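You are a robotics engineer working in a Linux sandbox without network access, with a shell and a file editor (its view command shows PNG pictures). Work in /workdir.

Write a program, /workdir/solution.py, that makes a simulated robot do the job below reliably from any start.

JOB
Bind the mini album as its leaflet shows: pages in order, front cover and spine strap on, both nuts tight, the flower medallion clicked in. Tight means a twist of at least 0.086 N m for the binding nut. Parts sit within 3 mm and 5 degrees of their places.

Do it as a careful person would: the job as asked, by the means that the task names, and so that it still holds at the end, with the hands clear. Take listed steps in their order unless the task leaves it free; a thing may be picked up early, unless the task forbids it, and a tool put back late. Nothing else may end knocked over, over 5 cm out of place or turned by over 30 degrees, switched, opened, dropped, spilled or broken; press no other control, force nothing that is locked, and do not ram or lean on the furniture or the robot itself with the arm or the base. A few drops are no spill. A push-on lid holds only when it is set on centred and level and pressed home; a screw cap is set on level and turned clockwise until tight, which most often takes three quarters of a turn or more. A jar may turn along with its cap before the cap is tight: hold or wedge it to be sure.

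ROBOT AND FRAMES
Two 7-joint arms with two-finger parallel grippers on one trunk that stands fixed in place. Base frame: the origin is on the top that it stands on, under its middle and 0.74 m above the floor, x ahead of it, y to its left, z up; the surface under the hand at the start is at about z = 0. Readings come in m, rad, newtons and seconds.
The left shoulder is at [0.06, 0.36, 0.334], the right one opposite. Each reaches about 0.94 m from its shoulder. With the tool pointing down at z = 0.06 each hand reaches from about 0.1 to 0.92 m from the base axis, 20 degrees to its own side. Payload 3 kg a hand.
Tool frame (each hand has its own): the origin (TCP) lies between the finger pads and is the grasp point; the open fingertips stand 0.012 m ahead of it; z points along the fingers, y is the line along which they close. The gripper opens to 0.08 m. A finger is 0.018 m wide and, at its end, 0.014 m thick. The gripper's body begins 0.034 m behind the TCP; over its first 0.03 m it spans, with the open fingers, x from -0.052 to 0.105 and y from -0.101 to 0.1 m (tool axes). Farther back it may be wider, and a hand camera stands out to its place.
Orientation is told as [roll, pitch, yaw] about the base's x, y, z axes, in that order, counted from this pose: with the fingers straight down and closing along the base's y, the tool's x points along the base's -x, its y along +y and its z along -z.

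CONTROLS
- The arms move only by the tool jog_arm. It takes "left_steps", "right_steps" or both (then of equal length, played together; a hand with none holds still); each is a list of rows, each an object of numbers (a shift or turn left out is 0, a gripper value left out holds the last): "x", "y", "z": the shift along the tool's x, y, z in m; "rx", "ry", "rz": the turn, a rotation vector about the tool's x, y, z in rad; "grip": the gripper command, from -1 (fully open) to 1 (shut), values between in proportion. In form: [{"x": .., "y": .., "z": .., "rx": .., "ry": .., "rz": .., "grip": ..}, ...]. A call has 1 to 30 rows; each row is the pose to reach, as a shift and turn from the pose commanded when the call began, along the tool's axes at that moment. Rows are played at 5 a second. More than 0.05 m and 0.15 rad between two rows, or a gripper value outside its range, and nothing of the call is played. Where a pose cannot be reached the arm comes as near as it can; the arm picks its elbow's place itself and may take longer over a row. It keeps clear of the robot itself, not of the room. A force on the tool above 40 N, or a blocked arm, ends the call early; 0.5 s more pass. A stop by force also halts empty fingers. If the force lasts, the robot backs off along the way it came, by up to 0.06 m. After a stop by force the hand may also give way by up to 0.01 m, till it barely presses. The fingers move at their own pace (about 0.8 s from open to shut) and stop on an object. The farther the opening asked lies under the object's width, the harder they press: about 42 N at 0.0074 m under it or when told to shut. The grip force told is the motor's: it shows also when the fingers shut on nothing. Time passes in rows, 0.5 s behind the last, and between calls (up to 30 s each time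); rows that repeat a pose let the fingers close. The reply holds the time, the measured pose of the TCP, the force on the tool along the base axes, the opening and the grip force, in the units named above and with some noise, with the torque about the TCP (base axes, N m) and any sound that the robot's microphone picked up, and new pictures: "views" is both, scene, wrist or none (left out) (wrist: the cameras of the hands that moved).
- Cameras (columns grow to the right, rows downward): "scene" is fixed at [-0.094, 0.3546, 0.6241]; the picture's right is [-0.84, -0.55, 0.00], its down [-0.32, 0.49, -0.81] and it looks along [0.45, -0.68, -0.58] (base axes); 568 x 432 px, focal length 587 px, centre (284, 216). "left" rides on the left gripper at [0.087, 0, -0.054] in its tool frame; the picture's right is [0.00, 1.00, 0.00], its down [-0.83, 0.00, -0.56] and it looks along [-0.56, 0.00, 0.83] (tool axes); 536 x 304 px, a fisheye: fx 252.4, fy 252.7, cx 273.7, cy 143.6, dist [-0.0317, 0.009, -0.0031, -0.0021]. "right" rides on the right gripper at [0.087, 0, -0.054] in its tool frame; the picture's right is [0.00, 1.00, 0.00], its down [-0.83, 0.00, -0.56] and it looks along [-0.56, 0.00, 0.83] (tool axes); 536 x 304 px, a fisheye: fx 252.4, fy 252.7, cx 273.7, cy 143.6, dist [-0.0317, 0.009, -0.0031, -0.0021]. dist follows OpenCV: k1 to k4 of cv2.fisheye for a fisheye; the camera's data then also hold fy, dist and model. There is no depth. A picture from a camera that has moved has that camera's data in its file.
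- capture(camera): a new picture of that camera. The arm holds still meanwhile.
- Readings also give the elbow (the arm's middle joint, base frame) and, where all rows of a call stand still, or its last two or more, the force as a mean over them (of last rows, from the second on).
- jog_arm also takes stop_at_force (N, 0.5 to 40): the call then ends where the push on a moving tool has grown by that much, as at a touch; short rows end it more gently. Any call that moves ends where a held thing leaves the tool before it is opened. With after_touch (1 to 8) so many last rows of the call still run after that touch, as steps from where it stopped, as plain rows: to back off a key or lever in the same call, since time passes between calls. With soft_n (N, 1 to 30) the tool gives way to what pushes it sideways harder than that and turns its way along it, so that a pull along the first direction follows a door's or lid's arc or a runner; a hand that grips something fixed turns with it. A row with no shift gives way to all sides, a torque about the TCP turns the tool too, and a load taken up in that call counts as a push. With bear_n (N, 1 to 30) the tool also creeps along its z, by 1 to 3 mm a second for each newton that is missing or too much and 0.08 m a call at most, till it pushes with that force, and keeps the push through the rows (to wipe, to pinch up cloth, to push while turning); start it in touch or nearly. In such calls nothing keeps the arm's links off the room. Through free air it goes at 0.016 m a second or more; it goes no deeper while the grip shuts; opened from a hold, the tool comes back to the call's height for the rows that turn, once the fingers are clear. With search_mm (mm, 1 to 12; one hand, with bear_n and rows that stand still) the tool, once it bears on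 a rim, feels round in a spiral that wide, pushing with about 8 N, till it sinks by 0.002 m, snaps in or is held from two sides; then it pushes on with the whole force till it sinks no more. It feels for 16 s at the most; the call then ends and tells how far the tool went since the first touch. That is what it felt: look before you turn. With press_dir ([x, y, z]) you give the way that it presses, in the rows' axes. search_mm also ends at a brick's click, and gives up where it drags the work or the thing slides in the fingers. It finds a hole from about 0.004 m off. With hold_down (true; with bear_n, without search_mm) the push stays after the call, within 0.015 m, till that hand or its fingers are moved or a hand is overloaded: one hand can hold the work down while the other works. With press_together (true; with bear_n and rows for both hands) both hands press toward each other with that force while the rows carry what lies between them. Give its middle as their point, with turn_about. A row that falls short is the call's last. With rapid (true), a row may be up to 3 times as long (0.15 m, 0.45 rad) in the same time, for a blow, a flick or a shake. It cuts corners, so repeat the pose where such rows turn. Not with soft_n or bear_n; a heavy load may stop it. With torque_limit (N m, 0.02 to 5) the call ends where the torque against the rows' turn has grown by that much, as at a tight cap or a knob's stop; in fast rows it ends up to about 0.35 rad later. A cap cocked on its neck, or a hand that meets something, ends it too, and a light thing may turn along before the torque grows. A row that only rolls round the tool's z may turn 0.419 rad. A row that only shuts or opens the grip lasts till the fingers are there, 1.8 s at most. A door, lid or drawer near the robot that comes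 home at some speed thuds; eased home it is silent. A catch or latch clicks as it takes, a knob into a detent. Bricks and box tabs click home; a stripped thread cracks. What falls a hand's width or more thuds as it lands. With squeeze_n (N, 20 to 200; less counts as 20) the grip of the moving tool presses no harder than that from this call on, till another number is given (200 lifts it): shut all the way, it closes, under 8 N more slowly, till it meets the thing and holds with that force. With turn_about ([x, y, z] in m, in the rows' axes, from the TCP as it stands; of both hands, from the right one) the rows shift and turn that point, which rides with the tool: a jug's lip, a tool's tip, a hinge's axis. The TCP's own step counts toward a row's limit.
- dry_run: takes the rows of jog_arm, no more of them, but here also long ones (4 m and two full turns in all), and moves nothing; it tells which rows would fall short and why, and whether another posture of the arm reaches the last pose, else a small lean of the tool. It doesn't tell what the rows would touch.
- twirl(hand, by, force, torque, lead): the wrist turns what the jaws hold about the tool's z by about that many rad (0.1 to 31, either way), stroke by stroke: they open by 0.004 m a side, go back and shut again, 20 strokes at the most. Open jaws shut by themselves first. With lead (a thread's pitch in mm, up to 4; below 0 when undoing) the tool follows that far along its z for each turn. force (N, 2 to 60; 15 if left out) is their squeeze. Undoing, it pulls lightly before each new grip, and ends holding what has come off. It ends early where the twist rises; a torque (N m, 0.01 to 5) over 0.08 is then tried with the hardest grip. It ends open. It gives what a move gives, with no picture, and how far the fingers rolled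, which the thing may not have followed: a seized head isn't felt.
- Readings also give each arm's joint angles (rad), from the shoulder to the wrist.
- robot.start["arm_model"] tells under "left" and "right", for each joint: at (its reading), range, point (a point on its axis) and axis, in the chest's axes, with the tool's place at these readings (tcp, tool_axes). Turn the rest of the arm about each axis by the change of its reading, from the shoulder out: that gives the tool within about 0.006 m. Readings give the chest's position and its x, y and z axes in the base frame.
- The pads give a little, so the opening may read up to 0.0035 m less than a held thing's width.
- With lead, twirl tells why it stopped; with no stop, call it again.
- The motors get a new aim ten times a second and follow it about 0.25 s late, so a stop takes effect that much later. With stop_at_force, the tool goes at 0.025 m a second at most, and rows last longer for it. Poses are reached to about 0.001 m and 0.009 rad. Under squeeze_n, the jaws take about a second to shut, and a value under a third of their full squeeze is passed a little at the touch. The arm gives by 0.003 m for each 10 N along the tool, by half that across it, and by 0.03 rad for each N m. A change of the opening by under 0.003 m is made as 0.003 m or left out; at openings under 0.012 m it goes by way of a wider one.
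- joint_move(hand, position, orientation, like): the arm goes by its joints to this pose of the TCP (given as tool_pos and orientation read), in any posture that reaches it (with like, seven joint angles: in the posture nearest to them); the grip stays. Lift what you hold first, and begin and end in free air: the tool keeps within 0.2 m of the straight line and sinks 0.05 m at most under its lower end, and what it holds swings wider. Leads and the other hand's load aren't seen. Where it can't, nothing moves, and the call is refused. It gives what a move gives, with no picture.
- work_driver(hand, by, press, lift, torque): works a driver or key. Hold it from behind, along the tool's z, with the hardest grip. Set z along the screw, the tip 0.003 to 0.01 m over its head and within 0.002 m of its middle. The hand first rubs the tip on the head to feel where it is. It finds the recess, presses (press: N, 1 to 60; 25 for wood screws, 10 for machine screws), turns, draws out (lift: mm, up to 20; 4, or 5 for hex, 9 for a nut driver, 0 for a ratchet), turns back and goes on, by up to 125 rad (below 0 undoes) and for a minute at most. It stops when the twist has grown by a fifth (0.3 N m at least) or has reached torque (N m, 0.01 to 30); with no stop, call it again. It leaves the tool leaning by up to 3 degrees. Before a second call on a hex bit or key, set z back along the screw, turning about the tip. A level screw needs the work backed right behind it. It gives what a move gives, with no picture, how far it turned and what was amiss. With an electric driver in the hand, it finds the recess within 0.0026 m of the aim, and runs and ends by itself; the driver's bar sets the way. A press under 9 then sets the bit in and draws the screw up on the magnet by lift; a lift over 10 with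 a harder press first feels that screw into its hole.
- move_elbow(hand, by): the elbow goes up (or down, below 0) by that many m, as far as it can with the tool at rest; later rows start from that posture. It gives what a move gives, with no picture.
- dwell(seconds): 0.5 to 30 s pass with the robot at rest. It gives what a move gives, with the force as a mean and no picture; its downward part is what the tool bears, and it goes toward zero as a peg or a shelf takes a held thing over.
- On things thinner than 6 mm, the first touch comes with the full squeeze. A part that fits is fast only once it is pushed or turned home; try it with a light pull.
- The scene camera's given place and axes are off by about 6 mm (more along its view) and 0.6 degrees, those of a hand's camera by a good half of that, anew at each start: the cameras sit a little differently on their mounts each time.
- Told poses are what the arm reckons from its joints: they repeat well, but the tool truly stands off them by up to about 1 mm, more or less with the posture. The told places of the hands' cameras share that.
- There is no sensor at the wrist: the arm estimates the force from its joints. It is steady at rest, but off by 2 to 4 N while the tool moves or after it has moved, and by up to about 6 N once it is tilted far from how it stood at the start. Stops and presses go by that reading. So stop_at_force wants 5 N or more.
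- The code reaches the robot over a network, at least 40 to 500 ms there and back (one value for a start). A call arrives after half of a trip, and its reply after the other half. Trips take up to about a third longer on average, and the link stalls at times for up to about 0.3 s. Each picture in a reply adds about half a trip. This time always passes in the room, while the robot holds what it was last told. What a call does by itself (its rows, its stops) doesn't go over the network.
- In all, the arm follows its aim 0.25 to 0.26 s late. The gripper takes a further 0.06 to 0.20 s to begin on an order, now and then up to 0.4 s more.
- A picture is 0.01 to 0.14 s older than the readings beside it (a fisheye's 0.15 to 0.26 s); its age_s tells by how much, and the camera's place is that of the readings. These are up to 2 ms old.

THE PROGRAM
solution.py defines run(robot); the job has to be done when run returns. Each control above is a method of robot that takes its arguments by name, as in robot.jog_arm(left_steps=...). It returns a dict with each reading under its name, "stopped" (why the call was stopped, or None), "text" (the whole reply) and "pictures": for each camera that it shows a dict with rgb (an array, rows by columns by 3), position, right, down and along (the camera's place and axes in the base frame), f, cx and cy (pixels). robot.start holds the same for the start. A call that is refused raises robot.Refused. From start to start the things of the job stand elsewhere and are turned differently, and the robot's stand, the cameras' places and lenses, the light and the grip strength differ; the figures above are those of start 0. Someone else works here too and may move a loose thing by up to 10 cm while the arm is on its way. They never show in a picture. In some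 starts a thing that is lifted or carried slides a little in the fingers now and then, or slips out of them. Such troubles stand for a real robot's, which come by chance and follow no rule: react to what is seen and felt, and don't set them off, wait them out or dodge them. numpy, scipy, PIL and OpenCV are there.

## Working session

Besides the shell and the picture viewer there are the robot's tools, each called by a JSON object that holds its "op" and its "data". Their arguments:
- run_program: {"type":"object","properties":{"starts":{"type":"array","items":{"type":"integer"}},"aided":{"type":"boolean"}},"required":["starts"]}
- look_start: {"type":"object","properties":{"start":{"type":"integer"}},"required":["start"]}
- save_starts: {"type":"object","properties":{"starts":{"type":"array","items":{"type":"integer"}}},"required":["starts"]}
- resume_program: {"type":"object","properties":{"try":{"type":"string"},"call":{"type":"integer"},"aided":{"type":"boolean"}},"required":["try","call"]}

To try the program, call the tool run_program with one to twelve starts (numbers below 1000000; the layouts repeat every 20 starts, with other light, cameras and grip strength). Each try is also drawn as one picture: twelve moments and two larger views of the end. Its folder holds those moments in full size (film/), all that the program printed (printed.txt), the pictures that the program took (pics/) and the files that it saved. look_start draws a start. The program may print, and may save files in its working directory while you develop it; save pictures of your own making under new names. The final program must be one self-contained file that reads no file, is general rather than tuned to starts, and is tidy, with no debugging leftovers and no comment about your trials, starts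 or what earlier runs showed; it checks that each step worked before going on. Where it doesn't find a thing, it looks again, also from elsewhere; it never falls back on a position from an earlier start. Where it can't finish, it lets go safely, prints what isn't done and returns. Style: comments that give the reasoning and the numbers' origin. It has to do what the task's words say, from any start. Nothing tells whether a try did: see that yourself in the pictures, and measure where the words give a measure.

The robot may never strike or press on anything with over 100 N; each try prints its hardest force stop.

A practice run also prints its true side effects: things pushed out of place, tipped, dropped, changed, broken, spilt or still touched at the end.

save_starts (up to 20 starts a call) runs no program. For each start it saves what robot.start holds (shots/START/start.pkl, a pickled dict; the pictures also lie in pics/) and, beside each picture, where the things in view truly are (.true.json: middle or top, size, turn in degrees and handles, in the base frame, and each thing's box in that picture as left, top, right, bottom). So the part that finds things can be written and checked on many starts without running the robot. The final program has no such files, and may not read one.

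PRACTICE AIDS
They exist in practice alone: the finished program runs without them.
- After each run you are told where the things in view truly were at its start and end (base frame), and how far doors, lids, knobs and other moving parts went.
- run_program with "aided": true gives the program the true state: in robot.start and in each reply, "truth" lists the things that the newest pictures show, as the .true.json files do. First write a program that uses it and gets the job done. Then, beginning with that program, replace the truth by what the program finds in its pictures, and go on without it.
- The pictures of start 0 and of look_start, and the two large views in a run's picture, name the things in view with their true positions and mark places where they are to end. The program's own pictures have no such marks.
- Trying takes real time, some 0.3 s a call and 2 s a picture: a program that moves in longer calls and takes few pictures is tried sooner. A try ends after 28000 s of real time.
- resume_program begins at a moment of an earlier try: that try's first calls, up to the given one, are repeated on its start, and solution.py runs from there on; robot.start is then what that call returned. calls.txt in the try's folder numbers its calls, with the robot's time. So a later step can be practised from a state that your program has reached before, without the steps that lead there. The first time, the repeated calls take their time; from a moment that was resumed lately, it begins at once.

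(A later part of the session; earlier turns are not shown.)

```bash
cd /workdir && cat mk.sh && ./mk.sh s/z_0.py && wc -l s/*.py solution.py && cat s/a_head.py s/d_motion.py
```

```text
#!/bin/bash
cd /workdir
cat s/[a-h]_*.py s/y_debug.py $1 > solution.py
cat >> solution.py <<'X'

_run=run
def run(robot):
    import traceback
    try: _run(robot)
    except Exception: log(traceback.format_exc()); _print('FAILED',traceback.format_exc()[-300:])
X
    73 s/a_head.py
    49 s/b_view.py
   168 s/c_shapes.py
   161 s/c_tkit.py
   233 s/d_motion.py
   110 s/e_hand.py
   187 s/f_find.py
   443 s/g_job.py
    23 s/h_run.py
    91 s/y_debug.py
     0 s/z_0.py
    12 s/z_1.py
     8 s/z_2.py
    15 s/z_3.py
    48 s/z_4.py
  1544 solution.py
  3165 total
"""Bind the mini album: pages in the leaflet's order, front cover, strap, two nuts, medallion.

Lengths are metres, angles radians, all in the base frame unless said otherwise. A hand's pose is
[x, y, z, yaw, pitch, roll]; at yaw 0 the hand camera rides behind the fingers and looks along +x.
A positive pitch lifts the camera side. A part's pose is a 4 x 4 matrix.
"""
from contextlib import suppress
from dataclasses import dataclass
from itertools import chain, islice, product, takewhile

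import cv2
import numpy as np
from scipy.spatial.transform import Rotation

MM = 0.001


class Trouble(Exception):
    """A step did not work out; the text says which."""


def frame(pose):
    """The 4 x 4 matrix of [x, y, z, yaw, pitch, roll]; angles left out are zero."""
    pose = np.r_[pose, np.zeros(6 - len(pose))]
    matrix = np.eye(4)
    matrix[:3, :3] = Rotation.from_euler("ZYX", pose[3:]).as_matrix()
    matrix[:3, 3] = pose[:3]
    return matrix


def pose_of(matrix):
    return np.r_[matrix[:3, 3], Rotation.from_matrix(matrix[:3, :3]).as_euler("ZYX")]


def apply(matrix, points):
    return np.asarray(points) @ matrix[:3, :3].T + matrix[:3, 3]


def wrap(angle):
    return (angle + np.pi) % (2 * np.pi) - np.pi


def at_height(pose, z):
    return np.r_[pose[:2], z, pose[3:]]


def turned(pose, angle):
    return pose + np.array([0, 0, 0, angle, 0, 0])


def gap(a, b):
    """Distance of two places as seen from above."""
    return float(np.hypot(a[0] - b[0], a[1] - b[1]))


def level(pose, z):
    """The frame at the same place and yaw, level and at height z."""
    x, y, _, yaw, _, _ = pose_of(pose)
    return frame([x, y, z, yaw])


def apart(a, b):
    """Distance of two frames as seen from above."""
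    return gap(a[:2, 3], b[:2, 3])


def turn_between(a, b):
    return pose_of(np.linalg.inv(a) @ b)[3]


def tilt_of(pose):
    return np.arccos(min(1, pose[2, 2]))


# ---------------------------------------------------------------------------------------- arms

TOOL_AXES = np.diag([-1.0, 1.0, -1.0])  # the tool's axes at yaw = pitch = roll = 0
CARRY_Z = 0.065  # a held part clears the tallest kit part (0.035) and has little way to fall
HIGH_Z = 0.17  # fingertips clear the glue brush (0.122) of the kit next door
PARK_Z = 0.5
TIPS = 0.012  # the fingertips stand this far ahead of the TCP
TOUCH = 8  # N; the force reading is off by up to 4 N in motion
# Shares of the safety margins. A plan keeps all of them, so that it still holds when things have
# shifted by some millimetres.
AMPLE, SCANT = 1.0, 0.25
# Lowest corners of the camera and of the gripper's body, from the robot's data sheet; the body's
# rounded front counts as 0.01 less.
BODY = np.array([[-0.105, 0, 0.042], [-0.05, 0.05, 0.04], [-0.05, -0.05, 0.04],
                 [0, 0.1, 0.034], [0, -0.1, 0.034], [0.042, 0, 0.034]])


class Arm:
    """One arm: its kinematics, routes that the robot has checked, and moves to given poses."""

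    def __init__(self, robot, side):
        self.robot, self.side, self.reading = robot, side, robot.start
        model = robot.start["arm_model"][side]
        chest = np.array(robot.start["chest position"])
        self.zero, self.limits = np.array(model["at"]), np.array(model["range"])
        self.axes, self.pivots = np.array(model["axis"]), np.array(model["point"]) + chest
        self.tcp, self.tool = np.array(model["tcp"]) + chest, np.array(model["tool_axes"]).T
        self.base = self.pivots[0, :2]
        self.row = None  # frame of the leftmost card on the rails, once it has been seen
        self.load = None  # the part in the fingers
        self.pose = self.unwind(self.measured())  # the commanded pose, which rows start from

    def read(self, name):
        return self.reading[f"{self.side}_{name}"]

    def measured(self):
        return np.r_[self.read("tool_pos"), self.read("orientation")[::-1]]

    # ----- what the arm can do

    def wrist_roll(self, pose):
        """Joint 7 for this pose, with the elbow upright and the tool about vertical."""
        away = pose[:2] - self.base
        return self.axes[0, 2] * (np.arctan2(away[1], away[0]) - pose[3])

    def unwind(self, pose):
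        """The same pose with the one yaw, of those a full turn apart, that suits joint 7."""
        pose = np.array(pose, float)
        off = self.wrist_roll(pose) - self.limits[6].mean()
        pose[3] += self.axes[0, 2] * (off - wrap(off))
        return pose

    def forward(self, joints):
        """TCP, tool axes, and each joint's axis and pivot at these joint angles."""
        turns = Rotation.from_rotvec(self.axes * (joints - self.zero)[:, None]).as_matrix()
        turn, shift, axes, pivots = np.eye(3), np.zeros(3), [], []
        for axis, pivot, own in zip(self.axes, self.pivots, turns):
            axes.append(turn @ axis)
            pivots.append(turn @ pivot + shift)
            shift, turn = turn @ (pivot - own @ pivot) + shift, turn @ own
        return turn @ self.tcp + shift, turn @ self.tool, np.array(axes), np.array(pivots)

    def posture(self, pose):
        """Joint angles for this pose with the elbow upright (joint 3 at zero), or None."""
        roll = self.wrist_roll(pose)
        joints = np.array([roll + self.axes[0, 2] * pose[3], 0.3, 0, 2.0, 0, 1.0, roll])
        wanted, free = frame(pose)[:3, :3] @ TOOL_AXES, [0, 1, 3, 4, 5, 6]
        for _ in range(25):
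            tcp, tool, axes, pivots = self.forward(joints)
            miss = np.r_[pose[:3] - tcp, Rotation.from_matrix(wanted @ tool.T).as_rotvec()]
            if np.linalg.norm(miss) < 2 * MM:
                return joints
            jacobian = np.c_[np.cross(axes, tcp - pivots), axes].T[:, free]
            step = np.linalg.solve(jacobian.T @ jacobian + 1e-4 * np.eye(6), jacobian.T @ miss)
            joints[free] += step * min(1, 0.5 / np.abs(step).max())
        return None

    def at_ease(self, pose, spare):
        """Whether no joint is near its end, where the elbow would swing out, blind to the room."""
        joints = self.posture(pose)
        if joints is None:
            return False
        room = np.minimum(joints - self.limits[:, 0], self.limits[:, 1] - joints)
        return room.min() > 0.06 * spare and room[6] > 0.15 + 0.1 * spare and joints[3] > 0.5 + 0.1 * spare

    def has_room(self, pose, spare):
        """Whether the hand keeps clear of the robot, of the posts' tips and of the tall things."""
        body, wrist = apply(frame(pose), BODY), apply(frame(pose), [0, 0, 0.27])
        other, margin = self.base * [1, -1], 0.005 * spare
        # The radii round the mast and the arms' bases are those at which the robot refuses a move.
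        pillars = [([wrist], other, 0.205), ([pose], (0, 0), 0.105)]
        if pose[2] < HIGH_Z:
            pillars += [(body, (0, 0), 0.035), (body, self.base, 0.11), (body, other, 0.11)]
        if body[:, 2].min() < 0.02 + margin or any(gap(point, centre) < radius + margin
                                                   for points, centre, radius in pillars for point in points):
            return False
        if self.row is None:
            return True
        # The leaflet leans away from 0.074 beyond the cards' middles, by 27 degrees. The glue
        # brush stands from 0.1 left of the row.
        x, y, _ = apply(np.linalg.inv(self.row), body).T + margin
        z = body[:, 2]
        return bool(np.all((x < 0.065 + 0.5 * z) & ((y < 0.09) | (x < 0.008) | (z > 0.135))))

    def can(self, first, *others, spare=SCANT):
        """Whether the hand can take the first pose, and go on from it to each of the others."""
        shift = self.unwind(first) - first
        return all(self.has_room(pose, spare) and self.at_ease(pose + shift, spare) for pose in (first, *others))

    # ----- moves

    def rows(self, poses):
        """Rows for jog_arm; a turn keeps growing beyond half a turn instead of flipping."""
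        axes = frame(self.pose)[:3, :3] @ TOOL_AXES
        rows, last = [], np.zeros(3)
        for pose in poses:
            turn = Rotation.from_matrix(axes.T @ frame(pose)[:3, :3] @ TOOL_AXES).as_rotvec()
            other = turn * (1 - 2 * np.pi / max(np.linalg.norm(turn), 1e-9))
            last = min(turn, other, key=lambda t: np.linalg.norm(t - last))
            values = np.r_[axes.T @ (pose[:3] - self.pose[:3]), last]
            rows.append(dict(zip(("x", "y", "z", "rx", "ry", "rz"), map(float, values))))
        return rows

    def drive(self, control, goal, **arguments):
        """Call a control that moves the hand; returns whether it got to the goal without a stop."""
        try:
            self.reading = control(**arguments)
        except self.robot.Refused as refusal:
            raise Trouble(f"the robot refuses a move: {refusal}") from refusal
        # A press may leave the tool some millimetres short of its aim, but never sideways.
        done = not self.reading["stopped"] and gap(self.measured(), goal) < 6 * MM
        done = done and abs(self.measured()[2] - goal[2]) < 15 * MM
        self.pose = np.array(goal, float) if done else self.unwind(self.measured())
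        return done

    def jog(self, poses, openings=(), **options):
        """Play up to 30 poses, the first ones with these openings (None keeps the last)."""
        rows = self.rows(poses)
        for row, opening in zip(rows, openings):
            if opening is not None:
                row["grip"] = float(np.clip(1 - 2 * opening / 0.08, -1, 1))
        return self.drive(self.robot.jog_arm, poses[-1], **{self.side + "_steps": rows}, **options)

    def move(self, *goals, step=0.04, opening=None, **options):
        """Straight moves through the goals, in rows of at most `step` and 0.13 rad."""
        poses, last = [], self.pose
        for goal in goals:
            change = np.array(goal) - last
            count = int(np.ceil(max(np.linalg.norm(change[:3]) / step, np.linalg.norm(change[3:]) / 0.13)))
            poses += [last + change * (i + 1) / count for i in range(count)]
            last = np.array(goal, float)
        poses.append(last)
        return all(self.jog(poses[i:i + 30], [opening], **options) for i in range(0, len(poses), 30))

    # ----- routes

    def clear(self, poses):
        """The robot's own word on whether it can follow these poses without meeting itself."""
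        try:
            reply = self.robot.dry_run(**{self.side + "_steps": self.rows(poses)})
        except self.robot.Refused:
            return False
        return "fall short" not in reply["text"]

    def ways(self, goal, z):
        """Ways to the goal: up to z, across and down. They differ in where the hand turns, and in
        how far they bulge away from the mast and from the arm's own base."""
        a, b = at_height(self.pose, max(self.pose[2], z)), at_height(goal, max(goal[2], z))
        for wide, bulge, (begin, end) in product((0, 0.05), (0, 0.06), ((0.5, 1), (0.25, 0.75), (0.25, 0.5))):
            # The hand is 0.2 m wide, so it turns on the part of the way that is farther from the
            # leaflets, which stand beyond the pages.
            if a[0] < b[0]:
                begin, end = 1 - end, 1 - begin
            radius = min(0.33, gap(a, self.base), gap(b, self.base)) + wide
            way = [a]
            for part in (0.25, 0.5, 0.75):
                place = a[:3] + part * (b[:3] - a[:3])
                place[0] += np.clip(0.27 - place[0], 0, bulge)  # never up to the pages
                away = place[:2] - self.base
                place[:2] = self.base + away * max(1, radius / np.linalg.norm(away))
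                share = np.clip((part - begin) / (end - begin), 0, 1)
                way.append(np.r_[place, a[3:] + share * (b[3:] - a[3:])])
            yield way + [b, goal]

    def arrive(self, done):
        if not done:
            raise Trouble(f"the {self.side} hand stopped on its way ({self.reading['stopped']})")
        return True

    def glide(self, goal, opening):
        """Go by rows, as low as may be."""
        low = np.clip(max(self.pose[2], goal[2]), CARRY_Z, HIGH_Z)
        for way in chain(self.ways(goal, low), self.ways(goal, HIGH_Z)):
            if self.can(*way[:0:-1]) and self.clear(way):
                return self.arrive(self.move(*way, opening=opening))
        return False

    def above(self, pose):
        """Up to 0.12 m over the pose, as far as the arm gets there."""
        higher = (at_height(pose, min(pose[2] + lift, PARK_Z)) for lift in (0.04, 0.08, 0.12))
        return [pose, *takewhile(self.can, higher)][-1]

    def swing(self, goal, opening):
        """Go up, across by the joints, and down. That sets the elbow upright again."""
        start, end = self.above(self.pose), self.above(goal)
        first, last = self.posture(start), self.posture(end)
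        for joints in np.linspace(self.read("joint angles") if first is None else first, last, 12)[1:]:
            tcp, tool, _, _ = self.forward(joints)
            pose = np.r_[tcp, Rotation.from_matrix(tool @ TOOL_AXES).as_euler("ZYX")]
            if pose[2] < CARRY_Z - 0.005 or not self.has_room(pose, 0):
                return False
        self.arrive(self.move(start))
        self.arrive(self.drive(self.robot.joint_move, end, hand=self.side, position=end[:3].tolist(),
                               orientation=wrap(end[:2:-1]).tolist(), like=last.tolist()))
        return self.arrive(self.move(goal, opening=opening))

    def travel(self, goal, opening=None):
        """Go to a pose by a checked route; returns False, without moving, if there is none.

        Under rows the elbow drifts aside, toward the walls, most of all where the upper arm passes
        the vertical on its way to or from the parking place.
        """
        goal = self.unwind(goal)
        drifted = abs(self.read("joint angles")[2]) > 0.5 and self.load is None and gap(self.pose, goal) > 0.1
        high = max(self.pose[2], goal[2]) > PARK_Z - 0.1
        routes = (self.swing, self.glide) if drifted or high else (self.glide, self.swing)
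        return self.can(goal) and any(route(goal, opening) for route in routes)

    def park(self):
        """Out of the other arm's way: high up, straight ahead of the own shoulder."""
        home = np.r_[0.40, self.base[1], PARK_Z, 0, 0, 0]
        return np.linalg.norm(self.pose - home) < 0.01 or self.travel(home)
```

```bash
cd /workdir && cat s/e_hand.py s/f_find.py
```

```text
class Hand(Arm):
    """An arm with its camera and gripper."""

    def __init__(self, robot, side, leads):
        super().__init__(robot, side)
        self.leads = leads  # where loose parts may lie; the hand adds those that it lets go
        self.mount = np.zeros(6)  # the camera's error on its mount; see calibrate
        self.held = None  # the load's pose in the hand's frame
        self.origin = None  # and where it was taken from
        self.snapped = False  # whether a snap was heard during one of its moves

    def drive(self, control, goal, **arguments):
        done = super().drive(control, goal, **arguments)
        self.snapped = self.snapped or "snap" in self.reading["text"]
        self.check_load()
        return done

    def check_load(self):
        part = self.load
        if part and not self.grips(part):
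            self.let_go(part.thickness)
            raise Trouble(f"the {part.name} has slipped out of the fingers")

    def look(self):
        # A picture is up to 0.26 s old, so the arm has to be at rest for a moment first.
        self.reading = self.robot.dwell(seconds=0.5)
        self.check_load()
        return View(self.robot.capture(camera=self.side)["pictures"][self.side], self.measured(), self.mount)

    def calibrate(self, sightings):
        """Find the mount at which each card stays in one place, level and at its known height.

        `sightings` maps a card to a list of (view, pose).
        """
        cards = [(frame(np.r_[pose_of(seen[0][1])[:2], part.rest, pose_of(seen[0][1])[3]]),
                  [view for view, _ in seen], [part.shape.matches(view, pose) for view, pose in seen])
                 for part, seen in sightings.items()]
        views = {view for _, seen_in, _ in cards for view in seen_in}

        def residuals(x):
            for view in views:
                view.remount(x[:6])
            return np.concatenate([misfit(seen_in, found, pose @ frame(change))
                                   for (pose, seen_in, found), change in zip(cards, x[6:].reshape(-1, 4))])

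        # The data sheet puts the mount's error at some 4 mm and 6 mrad.
        self.mount = solve(residuals, [0.004] * 3 + [0.006] * 3 + [0.02, 0.02, 0.0001, 0.1] * len(cards))[:6]

    def approach(self, goal, *lifts):
        """Come down in steps to the last of these heights over the goal.

        Joint friction leaves the hand up to 0.7 mm off, much the same while it keeps moving one
        way, so each step makes up for the error of the one before.
        """
        bias = np.zeros(6)
        for lift in lifts:
            aim = self.unwind(at_height(goal, goal[2] + lift))
            if not self.move(aim - bias, step=0.015, stop_at_force=TOUCH):
                raise Trouble("the hand met something on its way down")
            bias += wrap(self.measured() - aim)
        return self.unwind(goal) - bias

    def rise(self, z=CARRY_Z):
        if self.pose[2] < z:
            self.move(at_height(self.pose, min(z, self.pose[2] + 0.012)), step=0.004)
            self.move(at_height(self.pose, z), step=0.02)

    def shut(self, squeeze):
        self.jog([self.pose] * 4, [0], squeeze_n=squeeze)

    def open(self, width):
        self.jog([self.pose] * 2, [width])

    def let_go(self, z):
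        """Open the fingers, and note that their load should now lie under them at height z."""
        part, self.load = self.load, None
        self.leads[part].insert(0, level(frame(self.measured()) @ self.held, z))
        self.open(part.opening)
        self.rise()

    def grips(self, part):
        """Whether the fingers press, at an opening that suits this part; the pads give by 1 to 3.5 mm."""
        return abs(self.read("opening") + MM - part.width) < 0.003 and self.read("finger_force") > 8

    def see_load(self, view, state="carried"):
        """Measure the part in the fingers anew; returns its pose.

        The camera tells a small part's direction well and its distance poorly, so `state` says
        how it can have moved: "taken" (to the middle between the fingers), "carried" (down) or
        "pushed" (up, or for the strap: tipped by a post).
        """
        part = self.load
        tips = (0, 0.07, -0.07, 0.16, -0.16, 0.3, -0.3)
        if part in CARDS:
            spread, moves = [0.005, 0.002, 0.004, 0.05, 0.1, 0.02], [(z, tip) for tip in tips for z in (0, -0.003, 0.003)]
        elif state == "taken":
            spread, moves = [0.0005, 0.002, 0.0005] + [FIXED] * 3, [(0, 0)]
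        elif state == "pushed" and part is STRAP:
            spread, moves = [FIXED] * 4 + [0.1, FIXED], [(0, tip) for tip in tips]
        else:
            spread, moves = [FIXED, FIXED, 0.003] + [FIXED] * 3, [(z * MM, 0) for z in (0, -2.5, 2.5, -5, 5)]
        last = view.hand @ self.held
        shape = IN_HAND.get(part, part.shape)
        pose, share = shape.best_fit([view], [last @ frame([0, 0, z, 0, tip]) for z, tip in moves], spread)
        if share < 0.4:
            return last
        self.held = np.linalg.inv(view.hand) @ pose
        return pose

# ------------------------------------------------------------------------------ finding things

LOOSE = [0.005, 0.005, 0.004, 0.1, 0.02, 0.02]  # how far off a card's first sighting may be
FLAT = [0.005, 0.005, 0.0003, 0.1, 0.002, 0.002]  # the same for one that is known to lie flat
# Hand poses (x, y, z, yaw, pitch) from which the left camera covers the top before the robot.
LEFT_VIEWS = [(0.30, 0.06, 0.2, 0, 0.5), (0.35, 0, 0.18, 0, 0.15), (0.35, -0.25, 0.18, 0, 0.15),
              (0.29, -0.27, 0.2, 0, 0.5), (0.28, -0.1, 0.2, 0, 0.5), (0.29, -0.15, 0.19, -1.5, 0.2),
              (0.22, -0.12, 0.19, -2.7, 0.2)]
# The right camera's are counted from the y of the rightmost card, as a wall may stand beyond it.
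RIGHT_VIEWS = [(0.33, 0.06, 0.2, 0, 0.5), (0.35, 0.16, 0.18, 0, 0.15), (0.33, 0.28, 0.19, 0, 0.35),
               (0.3, 0.3, 0.19, 1.4, 0.2)]


def hover(pose):
    return at_height(pose, max(CARRY_Z, pose[2] + 0.04))


class Lookout:
    """Both hands, and what their cameras have found."""

    def __init__(self, robot):
        self.robot = robot
        self.leads = {}  # for each loose part: where it may lie, likeliest first
        self.hands = self.left, self.right = [Hand(robot, side, self.leads) for side in ("left", "right")]
        self.album = None  # the album's frame, on the table
        self.top = BACK  # the card that lies uppermost on it
        self.bound = 0  # how many nuts are tight; they go on in the order of POSTS
        self.boards = []  # points on the kit's boards
        self.views = []
        self.viewpoints = {self.left: LEFT_VIEWS}

    def reach(self, hand, pose, opening=None):
        """Bring a hand to a pose, with the other one parked; returns whether there is a way."""
        other = self.right if hand is self.left else self.left
        return hand.can(pose) and other.park() and hand.travel(pose, opening)

    def go(self, hand, pose, opening=None):
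        if not self.reach(hand, pose, opening):
            raise Trouble(f"the {hand.side} hand has no way to {np.round(pose[:4], 2).tolist()}")

    def look_round(self, hand, poses):
        for pose in poses:
            if self.reach(hand, np.r_[pose, 0], 0.08):
                yield hand.look()

    @staticmethod
    def scan(views, part, z):
        """Sightings of a part in wide views: (merit, view, pose), best first."""
        return sorted(((merit, view, pose) for view in views
                       for merit, pose in locate(view, part, (0.3, view.place[1]), (0.24, 0.3), z)),
                      key=lambda sighting: -sighting[0])

    def first_look(self, hand):
        """Look round with one hand, and calibrate its camera on the cards that it sees."""
        views, sightings = list(self.look_round(hand, self.viewpoints[hand])), {}
        for part in [BACK] + CARDS:
            seen = [(view, pose) for merit, view, pose in self.scan(views, part, part.rest) if merit > 1.8]
            seen = [(view, pose) for view, pose in seen
                    if apart(pose, seen[0][1]) < 0.011 and abs(turn_between(pose, seen[0][1])) < 0.1]
            if seen:
                sightings[part] = seen
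        if not sightings:
            raise Trouble(f"the {hand.side} camera sees no card")
        hand.calibrate(sightings)
        for view in views:
            view.remount(hand.mount)
        self.views += views
        for part, ((view, pose), *_) in sightings.items():
            self.leads.setdefault(part, [part.shape.fit([view], pose, LOOSE)[0]])

    def survey(self):
        for hand in self.hands:
            hand.park()
        self.first_look(self.left)
        row = sorted((self.leads[part][0] for part in CARDS if part in self.leads), key=lambda pose: pose[1, 3])
        if not row:
            raise Trouble("the pages are not to be found")
        for hand in self.hands:
            hand.row = row[-1]
        self.viewpoints[self.right] = np.add(RIGHT_VIEWS, [0, row[0][1, 3], 0, 0, 0])
        self.first_look(self.right)
        back = next(chain(self.leads.pop(BACK, []), self.search(BACK, self.left.row[:2, 3])), None)
        if back is None:
            raise Trouble("the back cover is not to be found")
        self.album = level(back, 0)
        for part in (STRAP, MEDALLION, NUT):
            leads = []
            for _, _, pose in self.scan(self.views, part, part.rest):
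                if all(apart(pose, other) > 0.012 for other in leads):
                    leads.append(pose)
            self.leads[part] = leads[:4]
        self.boards = [pose[:3, 3] for part, leads in self.leads.items() for pose in leads[:1 + (part is NUT)]]

    def views_round(self, place):
        """New pictures from all viewpoints, those nearest to the place first."""
        for hand in self.hands:
            yield from self.look_round(hand, sorted(self.viewpoints[hand], key=lambda pose: gap(pose, place)))

    def search(self, part, near):
        """Look for a part again, on the top or where the kit presents it; yields what may be it."""
        for view in self.views_round(near):
            seen = [sighting for z in (part.thickness, part.rest) for sighting in self.scan([view], part, z)]
            poses = [pose for _, _, pose in sorted(seen, key=lambda sighting: -sighting[0])]
            yield from [pose for pose in poses if self.is_loose(part, pose)][:2]

    def is_loose(self, part, pose):
        return part is not NUT or all(gap(pose[:2, 3], apply(self.album, post)) > 0.012
                                      for post in POSTS[:self.bound])

    def sight(self, view, part, lead):
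        """The likeliest sighting of the part around a lead, or None."""
        # On the album the strap shows no dark holes, as the posts fill them.
        allowance = 0.4 * (part is STRAP and apart(lead, self.album) < 0.03)
        for z in (lead[2, 3], part.thickness, part.rest):
            found = [(merit - 4 * apart(pose, lead), pose)
                     for merit, pose in locate(view, part, lead[:2, 3], (0.15, 0.15), z, allowance)
                     if self.is_loose(part, pose)]
            if found:
                pose = max(found, key=lambda sighting: sighting[0])[1]
                if part.period < 4:  # of the yaws at which it looks the same, keep the lead's
                    turn = turn_between(pose, lead)
                    pose = pose @ frame([0, 0, 0, np.round(turn / part.period) * part.period if part.period else turn])
                return pose
        return None

    def sightings(self, hand, over, part, lead):
        """Close sightings (view, pose) of a part: from over it, from beside it, from higher up."""
        for shift in ((0, 0, 0), (0, 0.05, 0), (0, -0.05, 0), (0, 0, 0.05)):
            if self.reach(hand, np.r_[apply(frame(over[:4]), shift), over[3:]], part.opening):
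                view = hand.look()
                pose = self.sight(view, part, lead)
                if pose is not None:
                    lead = pose
                    yield view, pose

    @staticmethod
    def measure(part, sightings):
        """A small part's pose from two sightings, or None if they do not show that part."""
        turn = 0.1 if part.period else FIXED
        tilts = {MEDALLION: [0.3, 0.3], STRAP: [0.1, FIXED]}.get(part, [FIXED, FIXED])
        pose, share = part.shape.triangulate(sightings, [0.01, 0.01, 0.01, turn, *tilts])
        if len(sightings) < 2 or share < 0.5 or not part.thickness - 0.004 < pose[2, 3] < 0.05:
            return None
        if tilt_of(pose) > 0.13:
            return pose
        # That it lies level is surer than the small tilt which two pictures tell.
        views = [view for view, _ in sightings]
        return part.shape.fit(views, level(pose, pose[2, 3]), [0.002, 0.002, 0.002, turn, FIXED, FIXED])[0]

    def look_at_album(self, hand, yaw):
        """A close picture of the whole album, from beside it if a long load would hide it."""
        sides = (0.09, -0.09) if hand.load and hand.load.period else (0, 0.05, -0.05)
        for turn, side, ahead in product((0, -0.6, 0.6, -1.2, 1.2), sides, (0.02, 0)):
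            stand = apply(frame(np.r_[self.album[:3, 3], yaw + turn]), [ahead, side, CARRY_Z])
            if self.reach(hand, np.r_[stand, yaw + turn, 0, 0]):
                return hand.look()
        raise Trouble("the album cannot be looked at")

    def see_album(self, view):
        """Measure the album by its top card."""
        last = level(self.album, self.top.seat)
        guesses = [level(pose, self.top.seat) for _, pose in
                   locate(view, self.top, last[:2, 3], (0.16, 0.16), self.top.seat)]
        pose, share = self.top.shape.best_fit([view], guesses + [last], FLAT)
        if share < 0.5:
            raise Trouble("the album is not where it was")
        self.album = level(pose, 0)

    def find_album(self, hand, yaw):
        """Look at the album, and again from the right place if it has been moved."""
        for _ in range(3):
            last, view = self.album, self.look_at_album(hand, yaw)
            self.see_album(view)
            if apart(last, self.album) < 0.02:
                return view
        raise Trouble("the album keeps moving")

    def search_album(self):
        """Look for the album where it was, then all round. A fallen part may hide it."""
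        with suppress(Trouble):
            self.find_album(self.left, 0)
            return
        for view in self.views_round(self.album[:2, 3]):
            with suppress(Trouble):
                self.see_album(view)
                return
```

```bash
cd /workdir && cat s/g_job.py
```

```text
# ----------------------------------------------------------------------------------------- job

PAGE_GRIP = -0.004  # between the rails (0.018 from a card's middle), a little away from the brush
# How far the fingertips reach under a part's top; for a page it is 5 mm. They end 3.5 mm over a
# nut's foot, and over the plate of the strap, which is held by its ridge.
DEPTH = {FRONT: 0.0046, NUT: 0.0085, MEDALLION: 0.0055, STRAP: -0.0012}
PLAY = {NUT: 0.0047, MEDALLION: 0.001}  # how far over its seat a part stands before it is fastened
SHOULDER = 0.0173  # where a post's thin thread ends on its 4 mm shank
# A hole finds its rounded post from 1.4 mm off. After a miss the aim goes round at that distance.
HOPS = np.array([(0, 0), (0, 1), (-1, -0.5), (1, -0.5), (0, -1.4), (1.3, 0.8), (-1.3, 0.8)]) * 1.1 * MM
ALL_ROUND = np.arange(24) * np.pi / 12
# The fingers straddle the strap within 0.62 rad; beyond that they would meet its ridge.
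SECTOR = 0.5
CREEP = 0.25  # how far the album may creep round under a nut's strokes before it is set straight
NUT_TURNS = (-SECTOR - CREEP, SECTOR + CREEP)
NUT_OPEN = 0.024
TURN_Z = 0.034  # the TCP while a nut is turned: fingertips 5 mm over the strap
PITCH = 0.0008  # of the thread; a nut meets the strap after PLAY / PITCH = 5.9 turns
NEARLY_DOWN, PAST_TIGHT = 5.5, 7.7  # turns


def pinches(x, y, tips, yaws):
    """Poses of a hand whose fingertips end at this point. Leaning helps close to the robot."""
    # A pitched finger reaches lower with the corner of its 18 mm wide end.
    return [frame([x, y, tips + TIPS * np.cos(pitch) + 0.009 * abs(np.sin(pitch)), yaw, pitch])
            for pitch in (0, -0.25, 0.3, -0.35, 0.55) for yaw in yaws]


def grasps(part):
    """Poses of the hand in the frame of a part that it holds."""
    return pinches(PAGE_GRIP * (part in CARDS), 0, -DEPTH.get(part, 0.005), (0, np.pi) if part.period else ALL_ROUND)


class Job(Lookout):
    """The steps of the job."""

    hemmed = None  # the part round which the fingers found no room last time
    loose = None  # a part that seems to be in its place, but could not be fastened there

    # ----- what is in reach

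    def place_of(self, part, album):
        spot = {STRAP: POSTS.mean(0), MEDALLION: SOCKET, NUT: POSTS[self.bound % 2]}.get(part, np.zeros(3))
        return album @ frame([*spot[:2], part.seat])

    def in_place(self, part, pose):
        """Whether a part sits on the album. One that lies beside the posts is over 8 mm off."""
        over = pose[2, 3] - part.seat
        return (apart(pose, self.place_of(part, self.album)) < 0.007 and tilt_of(pose) < 0.13 and over > -0.0017
                and (over < PLAY.get(part, 0) + 0.0017 or part is NUT) and part is not self.loose)

    def seats(self, part, album, held):
        """Poses of a hand that holds the part as `held` and has it in its place on the album."""
        hands = [self.place_of(part, album) @ frame([0, 0, 0, yaw]) @ np.linalg.inv(held)
                 for yaw in np.arange(0, 6.2, part.period or np.pi / 12)]
        if part is MEDALLION:  # the fingers close along the spine, clear of the strap
            hands = [pose for pose in hands if abs(np.sin(turn_between(album, pose))) > 0.9]
        return [pose_of(pose) for pose in hands]

    def plainest(self, pose, choice):
        """All pairs of a hand and a grasp on a thing at this pose, the least leaning first."""
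        def cost(option):
            hand, grasp = option
            yaw, pitch, roll = np.abs(pose_of(pose @ grasp)[3:])
            return 2 * roll + pitch + 1.5 * abs(pose_of(grasp)[4]) + 0.05 * yaw + 0.1 * (hand is self.right)

        return sorted(product(self.hands, choice), key=cost)

    def option(self, part, pose, album, spares=(AMPLE, SCANT)):
        """A hand and grasp that take the part at this pose and bring it to the album, or None."""
        for spare, (hand, grasp) in product(spares, self.plainest(pose, grasps(part))):
            def fits(goal):
                return hand.can(goal, hover(goal), spare=spare)

            if fits(pose_of(pose @ grasp)) and any(map(fits, self.seats(part, album, np.linalg.inv(grasp)))):
                return hand, grasp
        return None

    def upright(self, spot, album, turns=(), spares=(AMPLE, SCANT)):
        """A hand and its pose upright over a spot of the album, from which it can make these turns."""
        choice = [frame([*spot[:2], TURN_Z, yaw]) for yaw in (0, np.pi)]
        for spare, (hand, grasp) in product(spares, self.plainest(album, choice)):
            pose = hand.unwind(pose_of(album @ grasp))
            if hand.can(pose, hover(pose), *(turned(pose, turn) for turn in turns), spare=spare):
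                return hand, pose
        raise Trouble("no hand reaches the album where it lies")

    def workable(self, album):
        """Whether the steps that are left can be done with the album at this pose."""
        try:
            self.upright(SOCKET, album, (), [AMPLE])
            for post in POSTS[self.bound:]:
                self.upright(post, album, NUT_TURNS, [AMPLE])
        except Trouble:
            return False
        return all(self.option(card, lead, album, [AMPLE]) for card in CARDS for lead in self.leads.get(card, [])[:1])

    def make_room(self):
        """If the album lies too close to the robot, slide it to the nearest good place."""
        start = pose_of(self.album)[:4]

        def effort(move):
            # A board reaches up to 0.06 from the part on it; the album measures 0.1 by 0.058.
            boards = np.vstack([apply(np.linalg.inv(frame(start + share * move)), self.boards) for share in (0.5, 1)])
            room = np.linalg.norm(np.maximum(np.abs(boards[:, :2]) - [0.05, 0.029], 0), axis=1)
            return np.hypot(*move[:2]) + 0.08 * abs(move[3]) + 2 * np.maximum(0.06 - room, 0).sum()

        if self.workable(self.album):
            return
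        steps = np.linspace(-0.14, 0.14, 15)
        margins = np.array([(1, 1, 0, 1), (1, -1, 0, -1), (-1, 1, 0, -1), (-1, -1, 0, 1)]) * [0.006, 0.006, 0, 0.06]
        for move in sorted(np.array(list(product(steps, steps, [0], np.linspace(-0.9, 0.9, 5)))), key=effort):
            if all(self.workable(frame(start + move + margin)) for margin in margins):
                self.slide(frame(start + move))
                return

    def slide(self, goal):
        """Slide the album over the top, by a post that carries no loose nut."""
        covered = self.top is FRONT
        yaws = ALL_ROUND[np.abs(np.sin(ALL_ROUND)) < 0.3] if covered else ALL_ROUND  # across the strap
        tips = max(self.top.seat, 0.008) + 0.0035  # 1.5 mm over the strap, and over the nut board
        choice = [grasp for k, post in enumerate(POSTS) if not (covered and k == self.bound)
                  for grasp in pinches(*post[:2], tips, yaws)]

        def move(grasp):
            return wrap(pose_of(goal @ grasp) - pose_of(self.album @ grasp))

        for spare, (hand, grasp) in product((AMPLE, SCANT), self.plainest(self.album, choice)):
            start = pose_of(self.album @ grasp)
            end = start + move(grasp)
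            if hand.can(start, hover(start), end, hover(end), spare=spare):
                break
        else:
            raise Trouble("no hand reaches a post of the album")
        self.go(hand, hover(start), NUT_OPEN)
        self.see_album(hand.look())
        start = hand.approach(pose_of(self.album @ grasp), 0.02, 0.008, 0)
        hand.shut(200)
        hand.move(start + move(grasp), step=0.006, stop_at_force=2 * TOUCH)
        self.album = level(frame(hand.pose) @ np.linalg.inv(grasp), 0)
        hand.open(NUT_OPEN)
        hand.rise()
        self.see_album(hand.look())

    # ----- picking up

    def close_in(self, part, lead):
        """Follow a lead till the part is measured: hand, grasp and pose, or None."""
        for _ in range(4):
            option = self.option(part, lead, self.album)
            if option is None:
                return None
            hand, grasp = option
            sightings = self.sightings(hand, hover(pose_of(lead @ grasp)), part, lead)
            view, pose = next(sightings, (None, None))
            if pose is None:
                return None
            if part is STRAP and self.in_place(part, pose):
                return hand, grasp, pose
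            if part in CARDS:  # large enough to show its height and tilt in one picture
                pose = level(pose, pose[2, 3]) if tilt_of(pose) < 0.03 else pose
            elif apart(pose, lead) < 0.02:
                pose = self.measure(part, [(view, pose), *islice(sightings, 1)])
            if pose is None:
                return None
            last, lead = lead, pose
            change = Rotation.from_matrix((np.linalg.inv(last) @ pose)[:3, :3]).magnitude()
            if apart(pose, last) < 0.015 and change < 0.2 and hand.can(pose_of(pose @ grasp)):
                return hand, grasp, pose
        return None

    def find(self, part):
        """Hand, grasp and pose for the part, wherever it lies now."""
        leads = self.leads.setdefault(part, [])
        near = (leads[0] if leads else self.album)[:2, 3]
        while leads:
            found = self.close_in(part, leads[0])
            if found:
                leads[0] = found[2]
                return found
            leads.pop(0)
        for lead in self.search(part, near):
            found = self.close_in(part, lead)
            if found:
                leads.insert(0, found[2])
                return found
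        raise Trouble(f"the {part.name} is not to be found")

    def drag(self, hand, part, pose):
        """Drag a fallen part with the fingertips to where the top is bare all round it."""
        view, ground = hand.look(), level(pose, 0)
        size = np.array([0.05 if part.period else part.width / 2, part.width / 2]) + 0.005
        room = np.maximum(size, part.opening / 2 + 0.02)  # a finger is 14 mm thick
        grid = np.dstack([*np.meshgrid(*np.linspace(-room, room, 30).T), np.zeros((30, 30))])

        def cost(shift):
            shades, seen = view.sample(apply(ground, grid + shift))
            grey = seen & (np.abs(np.diff(shades)).max(2) < 0.15)  # card, wood and felt have over 0.2
            return 1.5 * np.linalg.norm(shift) - np.mean(grey | (np.abs(grid + shift)[..., :2] < size).all(2))

        over, steps = np.r_[pose[:2, 3], pose[2, 3] + TIPS + 0.015, hand.pose[3:]], np.linspace(-0.06, 0.06, 13)
        for shift in sorted((np.array([x, y, 0]) for x, y in product(steps, steps) if gap((x, y), (0, 0)) > 0.012),
                            key=cost):
            move = np.r_[ground[:3, :3] @ shift, 0, 0, 0]
            if hand.can(over + move) and self.option(part, frame(move) @ pose, self.album):
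                self.go(hand, over, 0.004)
                hand.move(at_height(over, over[2] - 0.02), step=0.002, stop_at_force=TOUCH)
                pressed = at_height(hand.pose, hand.measured()[2] - 0.002)  # about 6 N
                hand.move(pressed, pressed + move, step=0.005, stop_at_force=2 * TOUCH)
                hand.rise()
                self.leads[part][0] = frame(move) @ pose
                return

    def pick(self, part, hand, grasp, pose):
        goal = pose_of(pose @ grasp)
        self.go(hand, hover(goal))
        with suppress(Trouble):
            hand.move(hand.approach(goal, 0.02, 0.01, 0.005), step=0.0015, stop_at_force=TOUCH)
        # The ground stops the fingers 2.6 mm short round a fallen page; another card, 5.3 mm.
        short = hand.measured()[2] - goal[2]
        if short > 0.004:
            hand.rise()
            if self.hemmed is part:
                self.drag(hand, part, pose)
            self.hemmed = None if self.hemmed is part else part
            raise Trouble(f"the fingers have no room round the {part.name}")
        if short > 0.001:  # they must not close while they bear on something
            hand.move(at_height(hand.pose, hand.measured()[2] + 0.0003))
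        hand.shut(20)
        if not hand.grips(part):
            hand.open(part.opening)
            raise Trouble(f"the fingers missed the {part.name}")
        self.leads[part].pop(0)
        self.hemmed = self.loose = None
        hand.load, hand.held, hand.origin = part, np.linalg.inv(frame(hand.measured())) @ pose, pose
        if part not in CARDS:  # the pads square up the strap, and a round part has no yaw of its own
            hand.held = hand.held @ frame([0, 0, 0, pose_of(np.linalg.inv(hand.held))[3]])
            hand.origin = frame(hand.measured()) @ hand.held
        hand.see_load(hand.look(), "taken")
        hand.rise()

    def free_hands(self):
        """Put a held part back where it was, and lift the open fingers clear."""
        for hand in self.hands:
            if hand.load:
                goal = pose_of(hand.origin @ np.linalg.inv(hand.held))
                hand.rise()
                there = self.reach(hand, hover(goal))
                hand.move(at_height(hand.pose, goal[2] + MM if there else TIPS), step=0.003, stop_at_force=TOUCH)
                hand.let_go(hand.origin[2, 3])
            elif hand.pose[2] < CARRY_Z - MM:
                hand.open(max(hand.read("opening"), NUT_OPEN))
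                hand.rise()

    def put_in(self, part, place, fasten=None):
        """Go on from wherever the part is till it is seen in its place, then fasten it."""
        for attempt in range(10):
            try:
                if attempt:  # whatever went wrong may have moved the album
                    self.free_hands()
                    self.search_album()
                self.make_room()
                hand, grasp, pose = self.find(part)
                if not self.in_place(part, pose):
                    self.pick(part, hand, grasp, pose)
                    place(hand)
                    hand, grasp, pose = self.find(part)
                if not self.in_place(part, pose):
                    raise Trouble(f"the {part.name} lies beside its place")
                if fasten:
                    fasten(pose)
                self.leads[part].pop(0)
                return
            except Trouble as trouble:
                print("A step did not work out:", trouble)
        raise Trouble("ten attempts have failed")

    # ----- setting down

    def choose_seat(self, hand):
        """A pose in reach at which the hand has its load in place, with the least turn from here."""
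        poses = sorted(map(hand.unwind, self.seats(hand.load, self.album, hand.held)),
                       key=lambda pose: abs(pose[3] - hand.pose[3]))
        for spare, pose in product((AMPLE, SCANT), poses):
            if hand.can(pose, hover(pose), spare=spare):
                return pose
        raise Trouble(f"the {hand.side} hand does not reach the album")

    def aim(self, hand):
        """The pose at which the hand, turned as it is, has its load in place."""
        return min(self.seats(hand.load, self.album, hand.held), key=lambda pose: abs(wrap(pose[3] - hand.pose[3])))

    def insert(self, hand, entry, depth, is_in, hops=HOPS):
        """Lower the load till it has entered its place; returns whether it has.

        Its top is at `entry` when it meets the album, and is lowered by `depth` from there.
        `is_in` judges its pose after that.
        """
        hand.see_load(self.find_album(hand, self.choose_seat(hand)[3]))
        self.go(hand, at_height(self.choose_seat(hand), CARRY_Z))
        lift = entry - hand.load.seat
        hand.approach(self.aim(hand), lift + 0.016)
        hand.see_load(hand.look())
        for hop in hops:
            hand.rise(self.aim(hand)[2] + lift + 0.008)
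            goal = hand.approach(self.aim(hand) + np.r_[hop, np.zeros(4)], lift + 0.01, lift + 0.006, lift + 0.002)
            hand.move(at_height(goal, goal[2] + lift - depth), step=0.0012, stop_at_force=TOUCH)
            if is_in(hand.see_load(hand.look(), "pushed")):
                return True
        return False

    def thread(self, hand):
        """Lower a card or the strap on to both posts and let it drop the last millimetres."""
        part = hand.load
        holes = POSTS - (part is STRAP) * POSTS.mean(0) - [0, 0, part.thickness]

        def height(pose):
            return apply(pose, holes)[:, 2].max()

        if not self.insert(hand, POST_TIP + part.thickness, 0.005, lambda pose: height(pose) < POST_TIP - 0.0025):
            raise Trouble(f"the {part.name} does not find the posts")
        for _ in range(4):
            # A hole that is off by over 0.8 mm catches on the shoulder. Circling inward from the
            # thread's play of 1.3 mm draws the light album to the middle of the holes.
            seat = self.aim(hand)
            middle = at_height(hand.pose, seat[2] + SHOULDER + 0.002 + part.thickness - part.seat)
            circles = [middle + np.r_[np.cos(k * np.pi / 4), np.sin(k * np.pi / 4), np.zeros(4)] * radius
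                       for k, radius in enumerate(np.linspace(0.002, 0.0006, 24))]
            hand.jog([middle] + circles + [middle], stop_at_force=TOUCH)
            # The fingertips stop 0.9 mm over the stack, which they would drag, and the nut board.
            lowest = max(seat[2], max(part.seat - part.thickness, 0.008) + 0.0009 + TIPS)
            hand.move(at_height(middle, lowest), step=0.0012, stop_at_force=TOUCH)
            if height(hand.see_load(hand.look(), "pushed")) < SHOULDER - 0.0005:
                hand.let_go(part.seat)
                return
        raise Trouble(f"the {part.name} sticks on the posts")

    def stack(self, card):
        def note(pose):
            self.album, self.top = level(pose, 0), card
        self.put_in(card, self.thread, note)

    def start_nut(self, hand):
        # On its post the nut stands only 2 mm lower than on the post's tip, and its thread would
        # carry the album off. So in doubt it is let go there too; the next look tells.
        standing = NUT.seat + PLAY[NUT]
        self.insert(hand, POST_TIP + NUT.thickness, 0.003, lambda pose: pose[2, 3] < standing + 0.0011, HOPS[:4])
        hand.let_go(standing)

    def start_medallion(self, hand):
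        standing = MEDALLION.seat + PLAY[MEDALLION]
        if not self.insert(hand, MEDALLION.seat + 0.0025, 0.0025,
                           lambda pose: hand.snapped or pose[2, 3] < standing + 0.0009):
            raise Trouble("the medallion does not find its hole")
        hand.let_go(standing)

    # ----- fastening

    @staticmethod
    def stroke(hand, middle, half, step):
        """Take a new grip on the nut and turn it clockwise from `half` before to `half` after the
        middle pose, bearing on it. Returns the push at the end."""
        free = at_height(hand.pose, middle[2])
        back = list(np.linspace(free, turned(middle, half), 4))
        # The arm gives 1 mm for 2.4 N here, so 6 mm make 14 N; the pads hold about 21 N.
        pressed = at_height(middle, middle[2] - 0.006)
        turns = [turned(pressed, turn) for turn in np.linspace(half, -half, round(2 * half / step) + 1)]
        openings = [None, NUT_OPEN, None, None, None, 0]
        if not hand.jog([free] + back + back[-1:] + turns, openings, squeeze_n=200) or not hand.grips(NUT):
            raise Trouble("the fingers lost the nut")
        return hand.read("contact_force")[2]

    def see_swing(self, view):
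        """How far the album has turned about the nut in the fingers, by its navy cover."""
        turns = np.arange(-1.4, 0.7, 0.01)
        pivot = frame([*view.hand[:2, 3], FRONT.seat, pose_of(self.album)[3]])
        score = 0
        for sign, points in ((1, box(50, -29, 12.5)), (-1, box(50, -29, 12.5, 10))):
            points = np.c_[points * MM, np.zeros(len(points))] - POSTS[self.bound]
            shades, seen = view.sample(np.array([apply(pivot @ frame([0, 0, 0, turn]), points) for turn in turns]))
            score += sign * (np.clip(shades[..., 2] - shades[..., 1], 0, 0.2) * seen).sum(1)
        return turns[score.argmax()]

    def turn_nut(self, turns):
        """Work the nut on from so many turns, till it is tight or the album has crept too far.

        There is no room for the other hand to hold the album, so the push on the nut holds it, and
        also gauges the twist: the album only turns along at 0.016 N m for each newton of push.
        With 7 N or more that is over 0.11 N m, against the 0.086 N m asked for. Should the album
        be wedged, the pads slip instead, at over 0.12 N m. Returns the new count of turns.
        """
        post = POSTS[self.bound]
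        hand, over = self.upright(post, self.album, NUT_TURNS)
        self.find_album(hand, over[3])
        hand, over = self.upright(post, self.album, NUT_TURNS)
        self.go(hand, at_height(over, CARRY_Z), NUT_OPEN)
        over = hand.approach(over, 0.015, 0.006, 0)
        unloaded, swing, crept, proofs = hand.read("contact_force")[2], 0, 0, 0
        while turns < PAST_TIGHT and abs(crept) < CREEP:
            # Short, slow strokes at the end keep the album from swinging far.
            half, step = (SECTOR, 0.25) if turns < NEARLY_DOWN else (0.3, 0.1)
            push = self.stroke(hand, turned(over, swing), half, step) - unloaded
            turns += half / np.pi
            swing = self.see_swing(hand.look())
            if half == SECTOR:
                crept = swing
            elif swing < crept - 0.2:  # the picture tells it to 0.05 rad
                # Without the push, the tight nut carries the album back to where it lay.
                free = at_height(hand.pose, hand.measured()[2] + 0.0005)
                hand.move(free, turned(free, -swing))
                swing = crept = self.see_swing(hand.look())
                proofs += push > 7
                turns = PAST_TIGHT if proofs == 3 else turns
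        hand.jog([at_height(hand.pose, hand.measured()[2] + 0.0005)] * 2, [None, NUT_OPEN])
        hand.rise()
        self.album = self.album @ frame([*post, swing]) @ frame(-post)
        return turns

    def screw(self, pose):
        """Run the nut down from where it stands and tighten it."""
        sunk = NUT.seat + PLAY[NUT] - pose[2, 3]
        home, turns = self.album, self.turn_nut(sunk / PITCH if sunk > MM else 0)  # under 1 mm is not sure
        while turns < PAST_TIGHT:
            self.slide(home)
            turns = self.turn_nut(turns)
        found = self.close_in(NUT, self.place_of(NUT, self.album))
        if found and found[2][2, 3] > NUT.seat + 0.0015:
            raise Trouble("the nut has not gone down to the strap")
        self.bound += 1

    def click(self, pose):
        """Press the medallion home with the fingertips; the pads would slip at the 22 N it takes."""
        hand, over = self.upright(SOCKET, self.album)
        over = np.r_[pose[:2, 3], MEDALLION.seat + TIPS, over[3:]]
        self.go(hand, hover(over), 0.004)
        over = hand.approach(over, 0.015, 0.008)
        hand.move(at_height(over, over[2] - 0.012), step=0.001, stop_at_force=32)
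        hand.rise()
        if not (self.left.snapped or self.right.snapped):
            self.loose = MEDALLION
            raise Trouble("the medallion did not click")
```

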